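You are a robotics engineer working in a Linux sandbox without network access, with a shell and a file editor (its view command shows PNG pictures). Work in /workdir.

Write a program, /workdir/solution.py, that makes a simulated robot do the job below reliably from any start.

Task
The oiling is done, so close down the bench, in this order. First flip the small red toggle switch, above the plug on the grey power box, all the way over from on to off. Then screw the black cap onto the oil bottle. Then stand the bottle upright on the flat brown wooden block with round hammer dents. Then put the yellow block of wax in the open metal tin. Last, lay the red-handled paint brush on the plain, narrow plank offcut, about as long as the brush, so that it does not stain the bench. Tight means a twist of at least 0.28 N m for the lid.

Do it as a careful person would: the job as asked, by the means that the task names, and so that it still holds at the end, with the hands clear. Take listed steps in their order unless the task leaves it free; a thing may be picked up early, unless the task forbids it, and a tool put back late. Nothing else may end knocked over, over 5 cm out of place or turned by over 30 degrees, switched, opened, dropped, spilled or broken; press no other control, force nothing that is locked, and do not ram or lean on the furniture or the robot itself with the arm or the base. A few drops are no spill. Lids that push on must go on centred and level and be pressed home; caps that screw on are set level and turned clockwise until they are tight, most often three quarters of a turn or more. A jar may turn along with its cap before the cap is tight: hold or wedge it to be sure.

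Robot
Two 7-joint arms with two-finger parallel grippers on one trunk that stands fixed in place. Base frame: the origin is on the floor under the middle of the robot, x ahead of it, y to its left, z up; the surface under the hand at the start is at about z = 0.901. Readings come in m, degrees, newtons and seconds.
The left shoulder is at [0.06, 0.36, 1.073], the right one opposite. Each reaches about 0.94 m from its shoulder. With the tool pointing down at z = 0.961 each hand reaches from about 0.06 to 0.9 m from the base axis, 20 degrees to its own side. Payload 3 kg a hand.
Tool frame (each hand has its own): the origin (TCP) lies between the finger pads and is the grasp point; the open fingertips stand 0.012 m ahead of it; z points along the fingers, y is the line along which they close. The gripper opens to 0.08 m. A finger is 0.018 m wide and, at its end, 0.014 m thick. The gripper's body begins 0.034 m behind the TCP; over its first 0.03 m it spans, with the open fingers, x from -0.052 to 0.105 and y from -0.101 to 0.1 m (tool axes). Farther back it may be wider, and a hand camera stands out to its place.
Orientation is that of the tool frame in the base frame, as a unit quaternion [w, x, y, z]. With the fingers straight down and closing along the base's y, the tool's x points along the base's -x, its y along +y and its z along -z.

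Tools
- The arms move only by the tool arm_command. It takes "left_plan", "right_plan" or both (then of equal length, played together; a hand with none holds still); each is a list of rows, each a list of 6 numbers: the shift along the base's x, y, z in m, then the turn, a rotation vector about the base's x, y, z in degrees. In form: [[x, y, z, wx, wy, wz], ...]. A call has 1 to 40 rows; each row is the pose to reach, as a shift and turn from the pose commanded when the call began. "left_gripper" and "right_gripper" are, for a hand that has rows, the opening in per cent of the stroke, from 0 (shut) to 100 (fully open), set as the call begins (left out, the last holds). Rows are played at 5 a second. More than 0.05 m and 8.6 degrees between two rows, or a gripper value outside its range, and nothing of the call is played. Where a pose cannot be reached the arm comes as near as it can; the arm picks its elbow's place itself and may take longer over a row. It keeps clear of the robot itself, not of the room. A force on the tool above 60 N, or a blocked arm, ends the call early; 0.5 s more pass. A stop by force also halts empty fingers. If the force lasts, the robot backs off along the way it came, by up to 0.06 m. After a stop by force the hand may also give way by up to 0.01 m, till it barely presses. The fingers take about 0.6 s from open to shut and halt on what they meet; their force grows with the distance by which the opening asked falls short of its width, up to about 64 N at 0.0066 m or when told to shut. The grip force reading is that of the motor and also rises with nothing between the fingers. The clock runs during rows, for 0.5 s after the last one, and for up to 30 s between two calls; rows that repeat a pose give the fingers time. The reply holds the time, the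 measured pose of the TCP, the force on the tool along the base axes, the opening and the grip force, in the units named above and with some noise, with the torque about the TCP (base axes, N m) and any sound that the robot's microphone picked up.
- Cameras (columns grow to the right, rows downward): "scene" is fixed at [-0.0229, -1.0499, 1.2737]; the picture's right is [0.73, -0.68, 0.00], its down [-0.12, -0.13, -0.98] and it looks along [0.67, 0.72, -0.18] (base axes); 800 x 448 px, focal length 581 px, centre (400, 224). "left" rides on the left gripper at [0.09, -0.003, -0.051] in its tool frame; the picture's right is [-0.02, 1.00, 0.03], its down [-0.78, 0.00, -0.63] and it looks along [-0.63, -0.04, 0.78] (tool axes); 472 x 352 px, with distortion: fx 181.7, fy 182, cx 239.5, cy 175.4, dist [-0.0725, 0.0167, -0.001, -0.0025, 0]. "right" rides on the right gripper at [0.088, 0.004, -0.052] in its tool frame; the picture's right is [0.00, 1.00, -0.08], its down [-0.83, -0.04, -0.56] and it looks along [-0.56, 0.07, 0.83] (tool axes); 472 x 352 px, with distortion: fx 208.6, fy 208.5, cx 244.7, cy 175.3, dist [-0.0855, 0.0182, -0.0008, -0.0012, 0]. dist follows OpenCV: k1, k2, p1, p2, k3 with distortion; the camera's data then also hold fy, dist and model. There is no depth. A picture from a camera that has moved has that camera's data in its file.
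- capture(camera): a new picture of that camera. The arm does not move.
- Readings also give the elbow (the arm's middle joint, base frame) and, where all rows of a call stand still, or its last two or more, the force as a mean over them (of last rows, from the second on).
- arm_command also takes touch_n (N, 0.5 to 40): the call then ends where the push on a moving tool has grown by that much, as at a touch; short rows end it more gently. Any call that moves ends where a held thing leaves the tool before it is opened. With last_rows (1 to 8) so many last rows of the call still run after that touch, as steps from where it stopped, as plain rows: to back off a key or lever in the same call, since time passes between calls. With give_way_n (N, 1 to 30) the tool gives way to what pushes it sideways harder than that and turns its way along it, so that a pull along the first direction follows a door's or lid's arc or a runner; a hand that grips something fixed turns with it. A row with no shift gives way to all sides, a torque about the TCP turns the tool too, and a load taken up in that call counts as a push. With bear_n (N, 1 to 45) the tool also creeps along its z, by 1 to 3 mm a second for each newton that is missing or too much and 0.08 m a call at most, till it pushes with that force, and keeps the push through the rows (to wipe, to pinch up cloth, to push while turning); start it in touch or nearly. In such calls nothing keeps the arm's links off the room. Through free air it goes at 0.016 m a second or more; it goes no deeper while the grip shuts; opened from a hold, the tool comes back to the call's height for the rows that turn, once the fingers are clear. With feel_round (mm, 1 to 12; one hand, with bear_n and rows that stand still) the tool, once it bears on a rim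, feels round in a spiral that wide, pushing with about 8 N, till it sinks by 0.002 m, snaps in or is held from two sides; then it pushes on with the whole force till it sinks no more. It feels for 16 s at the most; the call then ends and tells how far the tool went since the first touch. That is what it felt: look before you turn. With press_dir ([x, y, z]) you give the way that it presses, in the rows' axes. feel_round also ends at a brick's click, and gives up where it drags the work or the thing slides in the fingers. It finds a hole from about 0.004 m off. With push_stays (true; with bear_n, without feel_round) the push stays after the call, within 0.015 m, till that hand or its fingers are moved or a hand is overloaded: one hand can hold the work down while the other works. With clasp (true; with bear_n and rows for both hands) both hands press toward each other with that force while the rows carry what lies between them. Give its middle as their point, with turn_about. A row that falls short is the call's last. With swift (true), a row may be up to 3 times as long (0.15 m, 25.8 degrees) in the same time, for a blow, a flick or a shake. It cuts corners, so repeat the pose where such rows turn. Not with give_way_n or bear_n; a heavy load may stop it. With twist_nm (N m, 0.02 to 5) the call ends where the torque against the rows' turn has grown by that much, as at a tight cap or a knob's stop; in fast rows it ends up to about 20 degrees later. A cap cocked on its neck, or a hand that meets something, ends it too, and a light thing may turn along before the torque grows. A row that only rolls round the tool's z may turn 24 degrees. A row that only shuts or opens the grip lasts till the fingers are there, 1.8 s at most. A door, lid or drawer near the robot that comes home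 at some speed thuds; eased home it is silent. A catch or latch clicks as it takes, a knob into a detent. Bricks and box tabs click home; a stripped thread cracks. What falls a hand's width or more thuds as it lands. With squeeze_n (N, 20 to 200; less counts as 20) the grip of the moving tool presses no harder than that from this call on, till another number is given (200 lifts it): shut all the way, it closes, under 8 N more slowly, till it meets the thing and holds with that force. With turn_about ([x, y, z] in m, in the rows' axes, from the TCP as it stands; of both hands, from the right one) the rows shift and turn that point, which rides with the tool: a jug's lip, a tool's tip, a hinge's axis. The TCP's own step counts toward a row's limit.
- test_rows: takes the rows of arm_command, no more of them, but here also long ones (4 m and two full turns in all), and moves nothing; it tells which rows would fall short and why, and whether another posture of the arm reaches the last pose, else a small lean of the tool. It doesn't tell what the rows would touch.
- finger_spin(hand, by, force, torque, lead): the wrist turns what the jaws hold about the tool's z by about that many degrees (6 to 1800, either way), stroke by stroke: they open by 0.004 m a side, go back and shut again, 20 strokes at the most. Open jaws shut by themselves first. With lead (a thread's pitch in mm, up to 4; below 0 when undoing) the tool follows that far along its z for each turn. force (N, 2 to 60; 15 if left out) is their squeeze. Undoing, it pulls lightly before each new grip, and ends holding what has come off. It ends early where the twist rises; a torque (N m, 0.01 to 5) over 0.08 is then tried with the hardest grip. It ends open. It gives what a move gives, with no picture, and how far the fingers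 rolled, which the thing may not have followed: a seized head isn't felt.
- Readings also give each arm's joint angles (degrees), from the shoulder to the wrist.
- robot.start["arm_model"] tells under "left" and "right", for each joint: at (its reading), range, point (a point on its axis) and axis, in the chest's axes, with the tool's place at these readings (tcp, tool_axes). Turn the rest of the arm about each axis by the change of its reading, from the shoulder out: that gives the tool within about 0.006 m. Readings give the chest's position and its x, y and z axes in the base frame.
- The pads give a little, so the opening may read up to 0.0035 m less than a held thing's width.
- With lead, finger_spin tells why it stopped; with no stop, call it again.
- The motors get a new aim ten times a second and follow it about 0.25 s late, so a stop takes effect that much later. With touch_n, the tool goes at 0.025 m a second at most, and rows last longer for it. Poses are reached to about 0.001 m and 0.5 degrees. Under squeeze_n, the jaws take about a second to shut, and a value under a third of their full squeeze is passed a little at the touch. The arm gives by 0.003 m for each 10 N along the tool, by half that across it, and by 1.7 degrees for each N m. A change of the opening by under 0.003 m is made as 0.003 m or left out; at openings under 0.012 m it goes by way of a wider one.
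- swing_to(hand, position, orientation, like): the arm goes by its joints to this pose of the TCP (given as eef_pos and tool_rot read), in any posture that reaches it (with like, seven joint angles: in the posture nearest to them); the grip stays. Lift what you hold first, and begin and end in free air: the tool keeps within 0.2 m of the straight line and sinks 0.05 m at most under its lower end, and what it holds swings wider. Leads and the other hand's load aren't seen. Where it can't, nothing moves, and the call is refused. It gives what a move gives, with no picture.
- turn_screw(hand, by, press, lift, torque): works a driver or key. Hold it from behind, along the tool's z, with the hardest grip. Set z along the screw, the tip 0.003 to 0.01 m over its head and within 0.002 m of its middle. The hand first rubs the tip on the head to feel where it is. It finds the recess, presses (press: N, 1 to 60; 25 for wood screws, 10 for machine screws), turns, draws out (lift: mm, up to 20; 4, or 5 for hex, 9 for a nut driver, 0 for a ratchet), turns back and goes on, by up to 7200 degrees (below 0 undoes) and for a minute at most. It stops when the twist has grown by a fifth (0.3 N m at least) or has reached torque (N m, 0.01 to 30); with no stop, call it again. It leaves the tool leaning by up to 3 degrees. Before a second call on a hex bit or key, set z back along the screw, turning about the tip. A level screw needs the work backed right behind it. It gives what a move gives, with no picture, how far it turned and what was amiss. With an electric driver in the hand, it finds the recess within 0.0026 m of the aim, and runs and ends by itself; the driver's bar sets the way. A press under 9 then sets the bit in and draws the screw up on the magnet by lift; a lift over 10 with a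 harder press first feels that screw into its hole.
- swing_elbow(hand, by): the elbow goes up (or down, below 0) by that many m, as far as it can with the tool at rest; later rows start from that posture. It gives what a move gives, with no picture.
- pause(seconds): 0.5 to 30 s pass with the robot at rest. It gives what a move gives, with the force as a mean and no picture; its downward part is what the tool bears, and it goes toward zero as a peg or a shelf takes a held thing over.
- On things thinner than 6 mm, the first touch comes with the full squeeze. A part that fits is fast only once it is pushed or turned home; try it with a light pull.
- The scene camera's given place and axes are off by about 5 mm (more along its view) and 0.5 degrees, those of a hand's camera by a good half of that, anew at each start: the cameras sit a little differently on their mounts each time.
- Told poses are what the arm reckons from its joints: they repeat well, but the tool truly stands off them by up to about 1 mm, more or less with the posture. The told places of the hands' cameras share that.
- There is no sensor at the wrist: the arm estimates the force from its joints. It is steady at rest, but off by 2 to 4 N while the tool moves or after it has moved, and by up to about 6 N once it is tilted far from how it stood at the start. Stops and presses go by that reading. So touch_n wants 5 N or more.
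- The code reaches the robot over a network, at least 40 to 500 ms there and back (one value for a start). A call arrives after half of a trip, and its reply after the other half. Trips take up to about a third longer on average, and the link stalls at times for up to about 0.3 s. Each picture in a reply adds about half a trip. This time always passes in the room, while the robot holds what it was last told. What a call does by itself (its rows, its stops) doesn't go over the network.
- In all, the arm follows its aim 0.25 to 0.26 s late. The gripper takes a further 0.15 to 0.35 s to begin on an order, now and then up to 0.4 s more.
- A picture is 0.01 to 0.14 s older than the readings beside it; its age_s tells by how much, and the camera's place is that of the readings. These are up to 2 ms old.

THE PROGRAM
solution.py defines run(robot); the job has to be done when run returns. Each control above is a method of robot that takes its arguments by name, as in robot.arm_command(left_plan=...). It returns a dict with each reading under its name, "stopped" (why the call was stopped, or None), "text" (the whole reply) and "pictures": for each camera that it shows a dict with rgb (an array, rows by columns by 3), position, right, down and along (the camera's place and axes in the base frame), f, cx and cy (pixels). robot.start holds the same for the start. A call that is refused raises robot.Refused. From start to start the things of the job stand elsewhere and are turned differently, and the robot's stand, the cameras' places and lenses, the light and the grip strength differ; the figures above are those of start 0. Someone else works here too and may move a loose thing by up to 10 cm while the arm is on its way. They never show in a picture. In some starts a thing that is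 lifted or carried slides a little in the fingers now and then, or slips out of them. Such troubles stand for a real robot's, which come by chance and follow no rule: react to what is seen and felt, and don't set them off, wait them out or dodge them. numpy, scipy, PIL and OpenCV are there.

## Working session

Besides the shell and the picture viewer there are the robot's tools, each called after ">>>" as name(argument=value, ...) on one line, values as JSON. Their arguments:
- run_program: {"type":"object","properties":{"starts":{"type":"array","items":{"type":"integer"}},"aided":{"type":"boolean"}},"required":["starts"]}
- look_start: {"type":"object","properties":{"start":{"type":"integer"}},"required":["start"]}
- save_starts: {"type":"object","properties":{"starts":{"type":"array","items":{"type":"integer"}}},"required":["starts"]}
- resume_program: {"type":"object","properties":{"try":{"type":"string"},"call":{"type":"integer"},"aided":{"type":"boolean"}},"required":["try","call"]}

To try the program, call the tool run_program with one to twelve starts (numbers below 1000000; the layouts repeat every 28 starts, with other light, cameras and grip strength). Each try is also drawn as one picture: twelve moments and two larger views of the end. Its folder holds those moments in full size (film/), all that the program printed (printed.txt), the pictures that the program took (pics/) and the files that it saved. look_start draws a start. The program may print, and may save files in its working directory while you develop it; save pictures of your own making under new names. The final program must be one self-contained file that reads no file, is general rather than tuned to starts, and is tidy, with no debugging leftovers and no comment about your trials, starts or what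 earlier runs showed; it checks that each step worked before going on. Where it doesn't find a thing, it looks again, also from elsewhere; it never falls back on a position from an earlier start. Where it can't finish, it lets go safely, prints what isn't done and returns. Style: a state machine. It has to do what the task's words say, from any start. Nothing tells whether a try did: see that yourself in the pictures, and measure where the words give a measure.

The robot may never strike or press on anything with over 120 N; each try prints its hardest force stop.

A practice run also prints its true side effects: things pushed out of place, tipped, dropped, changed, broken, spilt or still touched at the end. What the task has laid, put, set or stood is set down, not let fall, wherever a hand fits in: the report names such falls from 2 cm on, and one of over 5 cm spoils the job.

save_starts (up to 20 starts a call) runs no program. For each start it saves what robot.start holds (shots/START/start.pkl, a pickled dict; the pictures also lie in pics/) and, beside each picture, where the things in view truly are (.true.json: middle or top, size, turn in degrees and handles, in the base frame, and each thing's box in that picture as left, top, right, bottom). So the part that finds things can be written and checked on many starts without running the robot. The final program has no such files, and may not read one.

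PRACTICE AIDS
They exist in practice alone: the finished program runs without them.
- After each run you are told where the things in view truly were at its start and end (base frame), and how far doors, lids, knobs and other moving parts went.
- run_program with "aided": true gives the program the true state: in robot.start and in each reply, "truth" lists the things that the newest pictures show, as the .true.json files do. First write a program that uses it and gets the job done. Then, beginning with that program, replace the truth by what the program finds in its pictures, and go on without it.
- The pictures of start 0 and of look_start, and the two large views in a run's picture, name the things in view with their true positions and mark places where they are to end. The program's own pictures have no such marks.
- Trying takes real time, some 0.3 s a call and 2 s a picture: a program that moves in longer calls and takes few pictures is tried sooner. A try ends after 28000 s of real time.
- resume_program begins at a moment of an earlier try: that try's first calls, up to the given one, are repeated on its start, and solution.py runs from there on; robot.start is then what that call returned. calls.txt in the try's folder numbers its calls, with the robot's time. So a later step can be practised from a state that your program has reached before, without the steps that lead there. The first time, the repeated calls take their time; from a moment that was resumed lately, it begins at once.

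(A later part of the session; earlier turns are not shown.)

```bash
cd /workdir && ls && wc -l src/*.py && cat dev/b.sh && cat dev/lg.sh && cat dev/sub.py
```

```text
dev
pics
runs
shots
solution.py
src
start0
tmp
  103 src/10_geometry.py
  147 src/20_arm.py
  193 src/30_views.py
  170 src/40_shapes.py
  183 src/50_find.py
  290 src/60_hand.py
  103 src/70_bench.py
  266 src/80_handling.py
  265 src/90_job.py
 1720 total
#!/bin/bash
# usage: dev/b.sh [extra dev file]  -> traced solution.py ; dev/b.sh final -> clean
cd /workdir
if [ "$1" = final ]; then cat src/*.py > solution.py; else cat src/*.py dev/trace.py $1 > solution.py; fi
python -c "import ast;ast.parse(open('/workdir/solution.py').read())"
#!/bin/bash
# usage: dev/lg.sh RUN from to  (line numbers) or dev/lg.sh RUN pattern before after
f=$(ls -d /workdir/runs/$1)/log.txt
if [[ $2 =~ ^[0-9]+$ ]]; then sed -n "$2,$3p" $f; else grep -m${5:-1} -B${3:-6} -A${4:-0} -- "$2" $f; fi | sed 's/STOP the force.*/STOP/; s/STOP the torque.*/STOPT/; s/touch_n: 7.0//; s/  */ /g; s/gripper: [0-9.]*//; s/<travel<home_in//; s/inspect<home_in<//' | cut -c1-170
def sub(f,a,b,n=1):
    s=open(f).read(); assert s.count(a)>=1,(f,a); open(f,'w').write(s.replace(a,b) if n==0 else s.replace(a,b,n))
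def between(f,a,b,new):
    s=open(f).read(); i=s.index(a); j=s.index(b,i+1) if b else len(s); open(f,'w').write(s[:i]+new+s[j:])
```

```bash
cd /workdir && cat src/90_job.py
```

```text
# ----------------------------------------------------------------------------------- the job

TIGHT = 0.28                # N m, as the task asks
TWIST_DOUBT = 0.22          # N m, by which a reading of the twist may be off
PITCH, STROKE = 0.0028, 100
HANG = 0.055                # how high the bottle is lifted for the second hand to hold it
PRESS_DEPTH = 0.008         # aiming this much too low presses with about 20 N


class State(Enum):
    SURVEY = auto()
    SWITCH_OFF = auto()
    SEAT_CAP = auto()
    TIGHTEN_CAP = auto()
    STAND_BOTTLE = auto()
    STOW_WAX = auto()
    LAY_BRUSH = auto()
    RECOVER = auto()
    WITHDRAW = auto()
    END = auto()


STEPS = {State.SWITCH_OFF: "flip the switch to off",
         State.SEAT_CAP: "put the cap on the bottle",
         State.TIGHTEN_CAP: "screw the cap tight",
         State.STAND_BOTTLE: "stand the bottle on the block",
         State.STOW_WAX: "put the wax in the tin",
         State.LAY_BRUSH: "lay the brush on the offcut"}
ATTEMPTS = 4


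class Job:
    """The state machine: each state has a method of its name, which returns the next state."""

    def __init__(self, robot):
        readings = dict(robot.start)
        left, right = self.hands = [Hand(robot, readings, side) for side in ("left", "right")]
        left.other, right.other = right, left
        self.bench = Bench(robot, self.hands)
        self.handling = Handling(self.bench)
        self.todo = list(STEPS)
        self.setbacks = Counter()

    def run(self):
        state = State.SURVEY
        while state is not State.END:
            try:
                state = getattr(self, state.name.lower())()
            except (Setback, self.bench.robot.Refused) as trouble:
                print(f"{state.name}: {trouble}")
                self.setbacks[len(self.todo)] += 1
                state = self.after_setback(state)
        print("Not done: " + "; ".join(STEPS[step] for step in self.todo) if self.todo else "All done.")

    def after_setback(self, state):
        if state is State.WITHDRAW:
            return State.END
        return State.RECOVER if self.setbacks[len(self.todo)] < ATTEMPTS else State.WITHDRAW

    def next_step(self):
        return self.todo[0] if self.todo else State.WITHDRAW

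    def step_done(self):
        self.todo.pop(0)
        return self.next_step()

    def survey(self):
        names = {"power box", "beam", "charger"} - set(self.bench.things)
        for step, errand in ((State.SEAT_CAP, CAP), (State.STAND_BOTTLE, BOTTLE),
                             (State.STOW_WAX, WAX), (State.LAY_BRUSH, BRUSH)):
            if step in self.todo:
                names |= {errand.thing, errand.goal}
        shapes = SHAPES if State.SEAT_CAP in self.todo else {**SHAPES, "bottle": CAPPED_BOTTLE}
        self.bench.survey({name: shape for name, shape in shapes.items() if name in names})
        return self.next_step()

    def switch_off(self):
        reach = self.handling.home_in("power box", self.switch_reaches)
        hand = reach.hand
        above = reach.position + reach.lead * UP
        if not hand.feel(above, beyond=0.022):
            raise Setback("the fingers do not find the face of the power box")
        hand.shift(0.007 * unit(reach.hover[0] - above))
        hand.move(at_height(hand.pose[0], reach.position[2] - 0.002), step=0.002,
                  touch_n=min(16 + 12 * self.setbacks[len(self.todo)], 40))
        hand.check(hand.move(at_height(reach.hover[0], hand.pose[0][2] + 0.002), step=0.015))
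        hand.check(hand.move(*reach.hover))
        box, views = self.bench.things["power box"], [self.bench.snap(hand)]
        if refine(replace(box, shape=SWITCHED_OFF), views).score <= refine(box, views).score:
            raise Setback("the switch is still on")
        return self.step_done()

    def switch_reaches(self):
        """The shut fingers with their lower edge just under the pivot, halfway out on the lever."""
        box, reaches = self.bench.things["power box"], []
        for aside, tilt in itertools.product((0, -15, 15, -30, 30), (45, 55, 65, 75)):
            axes = tool_axes(box.yaw + aside, tilt)
            edge = box.point([-0.017 - 0.0001 * abs(aside), 0, LEVER_HEIGHT - 0.002])
            reaches.append(Reach(edge - axes @ [0.009, 0, FINGERTIP], axes, box.axes @ [-0.05, 0, 0.03],
                                 abs(aside) / 20 + abs(tilt - 58) / 20))
        return cheapest_first(reach for hand in self.hands for reach in
                              hand.feasible(reaches, self.bench.solids(), self.bench.clutter, 0))

    def seat_cap(self):
        self.handling.pick_up(CAP)
        hand = self.handling.carrier
        seat = self.handling.carry(CAP).position[2]
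        self.tap_onto_neck(hand, at_height(self.sight_neck(hand), seat))
        hand.grip(0, squeeze_n=BOTTLE.squeeze)
        turned = 0
        while turned < 290:
            turned += self.stroke(hand)
        self.lift_by_cap(hand)
        return self.step_done()

    def lift_by_cap(self, hand):
        """The thread has caught if the bottle comes up with the cap."""
        standing = replace(self.bench.things["bottle"], position=at_height(hand.pose[0], self.bench.height))
        capped = replace(standing, shape=CAPPED_BOTTLE)
        cap, hand.load = hand.load, Load("bottle", capped, hand.load.grasp.between(capped, hand.pose))
        hand.check(hand.shift(HANG * UP, step=0.015))
        if refine(standing, [self.bench.snap(hand)]).score > standing.shape.least:
            hand.load = cap
            raise Setback("the cap's thread has not caught")
        self.bench.things["bottle"] = capped
        del self.bench.things["cap"]

    def sight_neck(self, hand):
        """Where the tool has the cap over the neck. Errors of looks from opposite sides cancel."""
        first = self.bench.things["bottle"].position
        clockwise = hand.room_to_turn(True) > hand.room_to_turn(False)
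        hand.turn(min(hand.room_to_turn(clockwise), 170) * (1 if clockwise else -1))
        if not self.bench.locate("bottle", [self.bench.snap(hand)]):
            raise Setback("the bottle is not under the cap")
        second = self.bench.things["bottle"].position
        if norm(first - second) > 0.009:
            raise Setback("the bottle has moved")
        return (first + second) / 2 + hand.pose[0] - hand.held.position

    @staticmethod
    def tap_onto_neck(hand, seat):
        """Let the cap down, each time at the likeliest spot not yet tried, until it slips on."""
        spots = seat + lattice(*[np.linspace(-0.005, 0.005, 26)] * 2, [0])
        chances, axes = np.exp(-(norm(spots - seat) / 0.002) ** 2), tool_axes(heading(-hand.pose[1][:, 0]))
        for _ in range(40):
            spot = spots[chances.argmax()]
            above = seat[2] + BOTTLE_HEIGHT - CAP_SEAT + 0.004
            hand.play([(at_height(point, above), axes) for point in (hand.pose[0], spot)])
            hand.feel(spot, beyond=0.004)
            if hand.pose[0][2] < seat[2] + 0.005:
                return
            chances *= 1 - 0.98 * np.exp(-(norm((spots - hand.pose[0])[:, :2]) / 0.001) ** 4)
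        raise Setback("the cap does not go on the neck")

    def stroke(self, hand):
        """Turn the cap, pressing the bottle on the bench, and grip anew; returns the angle turned."""
        angle = max(min(STROKE, hand.room_to_turn(True)), 0)
        rows = [[0, 0, -PRESS_DEPTH, 0, 0, -float(a)] for a in np.linspace(0, angle, 14)]
        hand.command(rows[:1] + rows + [[0, 0, -PITCH * angle / 360, 0, 0, -angle]])
        self.regrip(hand, STROKE)
        return angle

    @staticmethod
    def regrip(hand, angle):
        hand.grip(2 * CAP_RADIUS + 0.012)
        hand.turn(-min(angle, hand.room_to_turn(False)))
        hand.grip(0, squeeze_n=BOTTLE.squeeze)
        hand.check_load()

    def tighten_cap(self):
        if not self.handling.carrier:
            self.handling.pick_up(BOTTLE)
        hand = self.handling.carrier
        reach = self.hold_bottle(hand)
        try:
            self.twist_home(hand)
        finally:
            hand.other.grip(FULL_OPENING)
            hand.other.move(*reach.hover)
        return self.step_done()

    def twist_home(self, hand):
        """Turn the cap to its stop, then bit by bit until both wrists feel the twist."""
        slack = np.clip(hand.twist - hand.other.twist, 0, 0.2)
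        for _ in range(12):
            if hand.room_to_turn(True) < 40:
                self.regrip(hand, STROKE)
            if hand.turn(min(60, hand.room_to_turn(True) - 10), 2, twist_nm=TIGHT)["stopped"]:
                for _ in range(8):
                    hand.turn(0.7)
                    if (hand.twist - hand.other.twist - slack) / 2 > TIGHT + TWIST_DOUBT:
                        hand.turn(-1.5)
                        return
        raise Setback("the cap does not get tight")

    def hold_bottle(self, hand):
        """Close the other hand round the hanging bottle, bringing the bottle nearer if need be."""
        holder, bench = hand.other, self.bench
        for _ in range(5):
            body, reaches = hand.held.point(0.082 * UP), []
            for aside, tilt in itertools.product(range(-45, 46, 15), (70, 80)):
                yaw = heading(body - holder.model.shoulder) + aside
                reaches.append(Reach(body - 0.004 * towards(yaw), tool_axes(yaw, tilt),
                                     0.01 * UP - 0.06 * towards(yaw), (80 - tilt) / 10))
            reaches = holder.feasible(reaches, bench.solids(), bench.clutter, FULL_OPENING)
            if reaches and reaches[0].cost < 2.5:
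                break
            nearer = hand.pose[0] + 0.015 * UP + 0.06 * unit(at_height([0.42, 0, 0] - hand.pose[0], 0))
            self.handling.travel([Reach(nearer, hand.pose[1], np.zeros(3), 0, hand, hand.joints, hand.opening)])
        reach = self.handling.travel(reaches)
        holder.check(holder.move(reach.position, step=0.015))
        holder.grip(0, squeeze_n=BOTTLE.squeeze)
        if abs(holder.opening - 2 * BOTTLE_RADIUS) > 0.008:
            raise Setback("the second hand did not get hold of the bottle")
        return reach

    def stand_bottle(self):
        return self.deliver(BOTTLE)

    def stow_wax(self):
        return self.deliver(WAX)

    def lay_brush(self):
        return self.deliver(BRUSH)

    def deliver(self, errand):
        handling = self.handling
        hand = handling.carrier
        if hand and not handling.drops(hand, errand, hand.load.grasp):
            handling.put_back(hand)
        if not handling.carrier:
            if self.has_arrived(errand):
                return self.step_done()
            handling.pick_up(errand)
        hand = handling.carrier
        handling.set_down(errand)
        hand.rise(0.05)
        handling.inspect(hand, errand.thing)
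        if not self.has_arrived(errand):
            raise Setback(f"the {errand.thing} is not in its place")
        return self.step_done()

    def has_arrived(self, errand):
        thing, goal = self.bench.things[errand.thing], self.bench.things[errand.goal]
        askew = errand is BRUSH and abs(wrap(thing.yaw - goal.yaw, 180)) > 8
        return norm((thing.position - goal.position)[:2]) < 0.018 and not askew

    def recover(self):
        self.clear_hands()
        return State.SURVEY

    def withdraw(self):
        self.clear_hands()
        return State.END

    def clear_hands(self):
        if self.handling.carrier:
            self.handling.carrier.rise(0.05)
            self.handling.put_back(self.handling.carrier)
        for hand in self.hands:
            self.handling.park(hand)


def run(robot):
    Job(robot).run()
```

```bash
cd /workdir && cat src/60_hand.py src/70_bench.py
```

```text
# ------------------------------------------------------------------------------------ motion


TOUCH = 7.0
ARM_MARGIN = 0.008


@dataclass(eq=False)
class Grasp:
    """The tool's pose in a thing's own frame, and the thing's width between the pads."""
    position: np.ndarray
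    axes: np.ndarray
    width: float
    cost: float = 0.0

    def tool_pose(self, thing):
        return thing.point(self.position), thing.axes @ self.axes

    def between(self, thing, pose):
        """The grasp with which a tool at this pose holds the thing."""
        return replace(self, position=(pose[0] - thing.position) @ thing.axes, axes=thing.axes.T @ pose[1])


@dataclass(eq=False)
class Load:
    """A thing in a hand, and where it was taken from."""
    name: str
    origin: Thing
    grasp: Grasp


@dataclass(eq=False)
class Reach:
    """A pose to work at; `lead` points from there to where the straight approach begins."""
    position: np.ndarray
    axes: np.ndarray
    lead: np.ndarray
    cost: float = 0.0
    hand: "Hand" = None
    posture: np.ndarray = None
    opening: float = None

    @property
    def hover(self):
        return self.position + self.lead, self.axes


def cheapest_first(options):
    return sorted(options, key=lambda option: option.cost)


class Hand:
    """One arm with its gripper and camera: plain moves, and planned ways round obstacles."""

    def __init__(self, robot, readings, side):
        self.robot, self.readings, self.side = robot, readings, side
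        self.model = ArmModel(robot.start, side)
        self.other = None
        self.load = None
        self.mount = np.zeros(6)

    @property
    def pose(self):
        return tool_pose(self.readings, self.side)

    @property
    def joints(self):
        return np.array(self.readings[self.side + "_joint angles"])

    @property
    def opening(self):
        return self.readings[self.side + "_opening"]

    @property
    def twist(self):
        return self.readings[self.side + "_moment"][2]

    @property
    def held(self):
        """The load where it is now."""
        position, axes = self.pose
        axes = axes @ self.load.grasp.axes.T
        return replace(self.load.origin, position=position - axes @ self.load.grasp.position, axes=axes)

    def call(self, control, **arguments):
        reply = getattr(self.robot, control)(**arguments)
        self.readings.update(reply)
        return reply

    def rows(self, poses):
        position, axes = self.pose
        return [np.r_[p - position, rotvec(r @ axes.T)].tolist() for p, r in poses]

    def command(self, rows, opening=None, **options):
        if opening is not None:
            options[self.side + "_gripper"] = float(np.clip(100 * opening / FULL_OPENING, 0, 100))
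        return self.call("arm_command", **{self.side + "_plan": rows}, **options)

    def play(self, poses, opening=None, **options):
        """Go through the poses, in calls that each turn less than half a turn."""
        while True:
            rows = list(itertools.takewhile(lambda row: norm(row[3:]) < 170, self.rows(poses[:40])))
            reply = self.command(rows, opening, **options)
            poses = poses[len(rows):]
            if reply["stopped"] or not poses:
                return reply

    def move(self, position, axes=None, step=0.03, opening=None, **options):
        end = position, self.pose[1] if axes is None else axes
        return self.play(line(self.pose, end, step), opening, **options)

    def shift(self, offset, **options):
        return self.move(self.pose[0] + offset, **options)

    def grip(self, opening, **options):
        return self.command([[0.0] * 6], opening, **options)

    def feel(self, position, beyond=0.0):
        """Move gently to a position and `beyond` it; returns whether a touch ended the move."""
        start, axes = self.pose
        way = unit(position - start)
        near = position - way * min(0.008, norm(position - start)), axes
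        poses = line(self.pose, near, 0.01) + line(near, (position + way * beyond, axes), 0.002)
        touched = bool(self.play(poses, touch_n=TOUCH)["stopped"])
        self.check_load()
        return touched

    def spheres(self, opening):
        """The gripper and its load as spheres in the tool frame."""
        spheres = [self.model.body, self.model.finger_spheres(opening)]
        if self.load:
            grasp = self.load.grasp
            points = self.load.origin.shape.outline[::5, :3]
            points = (np.vstack([points, points * [1, 1, 0]]) - grasp.position) @ grasp.axes
            spheres.append(np.column_stack([points, np.full(len(points), 0.003)]))
        return np.vstack(spheres)

    def hull(self):
        spheres = np.vstack([self.model.body, self.model.finger_spheres(self.opening)])
        centres, radii = self.model.hull(self.joints, spheres)
        return centres[0], radii

    def clearance(self, joints, solids, opening):
        return least_gaps(*self.model.hull(joints, self.spheres(opening)), solids)

    def arm_clearance(self, joints, solids):
        return least_gaps(*self.model.hull(joints, np.zeros((0, 4))), solids)

    def roomy(self, reaches, solids, clutter, opening):
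        """The reaches with room for the gripper all along their approach, dearer where it is tight.

        The fingers may enter the clutter."""
        fingers, body = self.model.finger_spheres(opening), self.model.body
        kept, gaps = np.arange(len(reaches)), np.ones((2, len(reaches)))
        positions, axes, leads = (np.array([getattr(reach, key) for reach in reaches])
                                  for key in ("position", "axes", "lead"))
        near = [solid for solid in solids if solid.distance(positions).min() < 0.25]
        for share in (0, 0.2, 0.5, 1):
            origins = (positions + share * leads)[kept, None]
            for row, spheres, obstacles in zip(gaps, (fingers, body), (near, near + clutter)):
                centres = origins + spheres[:, :3] @ axes[kept].mT
                row[kept] = np.minimum(row[kept], least_gaps(centres, spheres[:, 3], obstacles))
            kept = np.flatnonzero((gaps[0] > 0.0005) & (gaps[1] > 0.003))
        costs = 2 * ramp(gaps[0], 0.006, 0) ** 2 + 4 * ramp(gaps[1], 0.015, 0) ** 2
        return [replace(reaches[i], cost=reaches[i].cost + costs[i]) for i in kept]

    def shortlist(self, reaches):
        """The cheapest reaches within the arm's span that differ clearly in the tool's turn."""
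        options, chosen, now = [], [], self.pose[1]
        for reach in reaches:
            stretch = self.model.wrist_reach(*reach.hover) - EASY_WRIST_REACH
            if stretch < 0.02:
                effort = ramp(stretch, -0.02, 0.02) + 0.03 * np.sqrt(norm(rotvec(reach.axes @ now.T)))
                options.append(replace(reach, cost=reach.cost + effort))
        for option in cheapest_first(options):
            if len(chosen) < 24 and all(np.linalg.norm(option.axes - other.axes) > 0.3 for other in chosen):
                chosen.append(option)
        return chosen

    def feasible(self, reaches, solids, clutter, opening):
        """The best of the reaches that this hand can make, fully costed."""
        model, reaches = self.model, self.shortlist(self.roomy(reaches, solids, clutter, opening))
        index, postures = model.postures([reach.hover for reach in reaches])
        if not len(index):
            return []
        positions, axes, costs = (np.array([getattr(reaches[i], key) for i in index])
                                  for key in ("position", "axes", "cost"))
        working, miss = model.inverse(positions, axes, postures, 20)
        arm_gaps = self.arm_clearance(working, solids + clutter)
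        costs = (costs + np.maximum(model.strain(postures), model.strain(working))
                 + 4 * ramp(arm_gaps, 0.05, 0) ** 2)
        best = {index[k]: replace(reaches[index[k]], cost=costs[k], hand=self, posture=postures[k],
                                  opening=opening)
                for k in np.argsort(-costs) if miss[k] < 5e-4 and arm_gaps[k] > ARM_MARGIN}
        return cheapest_first(best.values())

    def gap_to_other(self, joints):
        centres, radii = self.model.hull(joints, self.model.body[self.model.body[:, 3] > 0.004])
        others, other_radii = self.other.hull()
        squares = (centres ** 2).sum(-1)[..., None] + (others ** 2).sum(-1) - 2 * centres @ others.T
        return (np.sqrt(np.abs(squares)) - radii[:, None] - other_radii).min(axis=(1, 2))

    def is_free(self, joints, solids, opening, margin=0.02):
        """Whether a way keeps the margin from each obstacle, or near its ends what they have."""
        centres, radii = self.model.hull(joints, self.spheres(opening))
        gaps = np.array([self.gap_to_other(joints) - 0.01]
                        + [least_gaps(centres, radii, [solid]) for solid in solids])
        travelled = np.r_[0, np.cumsum(norm(np.diff(self.model.forward(joints)[0], axis=0)))]
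        allowed = np.minimum(gaps[:, :1] + 0.2 * np.maximum(travelled - 0.08, 0),
                             gaps[:, -1:] + 0.2 * np.maximum(travelled[-1] - travelled - 0.08, 0))
        return bool(np.all(gaps >= np.minimum(margin, allowed - 0.001 - 0.3 * np.maximum(allowed, 0))))

    def way_by_rows(self, reach, solids, heights):
        """The lowest free way up, across and down from whose end the reach can be made."""
        start, goal, opening, model = self.pose, reach.hover, reach.opening, self.model
        approach = line(goal, (reach.position, reach.axes))
        for long_way, height in itertools.product((False, True), heights):
            over = [model.drawn_in(at_height(p, height), r) if height > p[2] + 0.005 else (p, r)
                    for p, r in (start, goal)]
            across = line(*over, long_way=long_way)
            if max(model.wrist_reach(*pose) for pose in over) < EASY_WRIST_REACH + 0.002:
                across = [model.drawn_in(*pose) for pose in across]
            corners = [start, over[0], *across, goal]
            poses = [pose for a, b in zip(corners, corners[1:])
                     if norm(a[0] - b[0]) + np.abs(a[1] - b[1]).max() > 1e-5
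                     for pose in line(a, b, 0.045, 8.3)] or [goal]
            joints = model.follow(self.joints, poses + approach)
            if (joints is not None and self.arm_clearance(joints[-1], solids)[0] > ARM_MARGIN
                    and self.is_free(np.vstack([self.joints, joints[:len(poses)]]), solids, opening)):
                return [("rows", poses)]
        return None

    def way_by_swing(self, reach, solids, heights):
        """Up, by the joints into the posture that the reach needs, and down."""
        start, goal, opening, model = self.pose, reach.hover, reach.opening, self.model
        for height in heights:
            over = [model.drawn_in(at_height(p, max(height, p[2])), r) for p, r in (start, goal)]
            rise = model.follow(self.joints, line(start, over[0]))
            fall = model.follow(reach.posture, line(goal, over[1]))
            if rise is None or fall is None:
                continue
            swing = np.linspace(rise[-1], fall[-1], 30)
            joints = np.vstack([self.joints, rise, swing, fall[::-1], reach.posture])
            if self.clearance(swing, solids, opening).min() > 0.05 and self.is_free(joints, solids, opening):
                return [("rows", line(start, over[0])), ("swing", (*over[1], fall[-1])),
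                        ("rows", line(over[1], goal))]
        return None

    def go(self, way, opening=None):
        """Follow a way; returns whether the hand got to its end."""
        for kind, leg in way:
            if kind == "rows":
                self.check(self.play(leg, opening))
                continue
            turned = Rotation.from_matrix(leg[1]).as_quat(scalar_first=True)
            try:
                self.check(self.call("swing_to", hand=self.side, position=leg[0].tolist(),
                                     orientation=turned.tolist(), like=leg[2].tolist()))
            except self.robot.Refused:
                return False
        (position, axes), (goal, goal_axes) = self.pose, way[-1][1][-1]
        return norm(goal - position) < 0.006 and norm(rotvec(goal_axes @ axes.T)) < 3

    def check_load(self):
        if self.load and self.opening < self.load.grasp.width / 3:
            name, self.load = self.load.name, None
            raise Setback(f"the {name} slipped out of the fingers")

    def check(self, reply):
        """Make sure that a move ran to its end and that the load is still there."""
        self.check_load()
        if reply["stopped"]:
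            raise Setback(f"the {self.side} arm was stopped: {reply['stopped']}")

    def rise(self, height):
        """Go straight up, then inwards as far as the arm's reach demands."""
        position, axes = self.pose
        self.check(self.move(*self.model.drawn_in(position + height * UP, axes)))

    def room_to_turn(self, clockwise):
        """How far the wrist can still turn the downward tool, as seen from above."""
        rising = (self.model.forward(self.joints)[3][0, 6, 2] < 0) == clockwise
        return self.model.high[6] - self.joints[6] if rising else self.joints[6] - self.model.low[6]

    def turn(self, angle, step=20.0, opening=None, **options):
        """Turn about the vertical, clockwise as seen from above."""
        angles = np.linspace(0, -angle, int(np.ceil(max(abs(angle) / step, 1))) + 1)[1:]
        return self.command([[0, 0, 0, 0, 0, float(a)] for a in angles], opening, **options)


# --------------------------------------------------------------------------------- the bench

CLUTTER_HEIGHT = 0.027      # pegs, chips and tools that lie about and are not looked for
LANDMARKS = ("power box", "beam", "bottle", "charger", "tin")
SUPPORTS = ("block", "offcut", "charger")

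# Viewpoints of both hands: x, sideways shift, z, yaw, tilt.
SURVEYS = (((0.38, 0, 1.28, 0, -12), (0.50, 0.09, 1.25, -55, 0), (0.52, 0, 1.27, 0, -15),
            (0.50, -0.09, 1.25, 55, 0), (0.61, 0, 1.25, 0, 15)),
           ((0.48, -0.2, 1.26, -35, 15), (0.36, -0.22, 1.25, -20, -15), (0.45, 0, 1.27, 0, 25),
            (0.38, 0.2, 1.25, 20, -15), (0.50, 0.18, 1.26, 25, 15)))


class Bench:
    """What is known of the bench: its height and where the things are."""

    def __init__(self, robot, hands):
        self.robot, self.hands = robot, hands
        self.middle = np.clip(np.mean([hand.pose[0][1] for hand in hands]), -0.25, 0.25)
        self.height = None
        self.things = {}
        self.handled = set()

    def solids(self, *without):
        without += tuple(hand.load.name for hand in self.hands if hand.load)
        return [solid for name, thing in self.things.items() if name not in without
                for solid in thing.solids()]

    @property
    def clutter(self):
        return [Solid((self.height + CLUTTER_HEIGHT) * UP, (3.0,))]

    def snap(self, hand):
        picture = self.robot.capture(camera=hand.side)["pictures"][hand.side]
        spheres, radii = map(np.concatenate, zip(*(each.hull() for each in self.hands)))
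        return View(picture, hand.mount, spheres, radii)

    def sweep(self, viewpoints):
        """Lead both cameras over the bench, side by side."""
        views = []
        for x, shift, z, yaw, tilt in viewpoints:
            plans = {}
            for hand in self.hands:
                position = np.array([x, self.middle + shift - 0.2 * hand.model.mirror, z])
                goal = hand.model.drawn_in(position, tool_axes(yaw, tilt))
                plans[hand.side + "_plan"] = hand.rows(line(hand.pose, goal))
            count = max(map(len, plans.values())) + 1
            self.hands[0].call("arm_command", **{key: rows + rows[-1:] * (count - len(rows))
                                                 for key, rows in plans.items()})
            views += [self.snap(hand) for hand in self.hands]
        return views

    def survey(self, shapes):
        """Find the given things anywhere on the bench, from further viewpoints if need be."""
        centre = np.array([0.65, self.middle, 0])
        views, missing = [self.snap(hand) for hand in self.hands], dict(shapes)
        for name in missing:
            self.things.pop(name, None)
        for viewpoints in SURVEYS:
            views += self.sweep(viewpoints)
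            if self.height is None:
                mounts = [hand.mount for hand in self.hands]
                self.height = calibrate(views, mounts, Grid(centre, 0.55, 0.002))
            for name, shape in list(missing.items()):
                areas = [(at_height(centre, self.height), 0.62)]
                if name in self.handled:
                    areas += [(self.things[support].solids()[0].top, 0.12)
                              for support in SUPPORTS if support in self.things]
                fits = [fit for middle, reach in areas
                        for fit in search(shape, views, middle, reach, self.screens(name))]
                if self.accept(name, fits, views):
                    del missing[name]
            if not missing:
                return
        raise Setback("not found: " + ", ".join(missing))

    def screens(self, name):
        """The tall solids, which may hide the named thing."""
        return self.solids(name, *(other for other in self.things if other not in LANDMARKS))

    def locate(self, name, views):
        """Update a thing from close views, also if it has been moved; returns whether it is seen."""
        known, screens = self.things[name], self.screens(name)
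        near = refine(known, views, screens)
        moved = search(known.shape, views, known.position, 0.13, screens)
        return self.accept(name, [near] + [fit for fit in moved if fit.score > near.score + 0.05], views)

    def accept(self, name, fits, views):
        """Take the best of the fits as the thing's place, if it is good enough."""
        fits = [fit for fit in fits if fit.score > fit.shape.least]
        if name == "wax" and self.wax_in_tin(views):
            fits = [Thing(SHAPES[name], self.things["tin"].point(TIN_FLOOR * UP), np.eye(3))]
        if fits:
            self.things[name] = max(fits, key=lambda fit: fit.score)
        return bool(fits)

    def wax_in_tin(self, views):
        """In there it shows no outline, only its colour through the tin's mouth."""
        if "tin" not in self.things or "wax" not in self.handled:
            return False
        mouth = self.things["tin"].point(np.vstack([ring(r, TIN_HEIGHT) for r in (0.012, 0.022, 0.03)]))
        return any(np.mean(view.sample(view.colours["yellow"] * view.clear, view.project(mouth))
                           * in_sight(mouth, view.position, self.screens("tin"))) > 0.12 for view in views)
```

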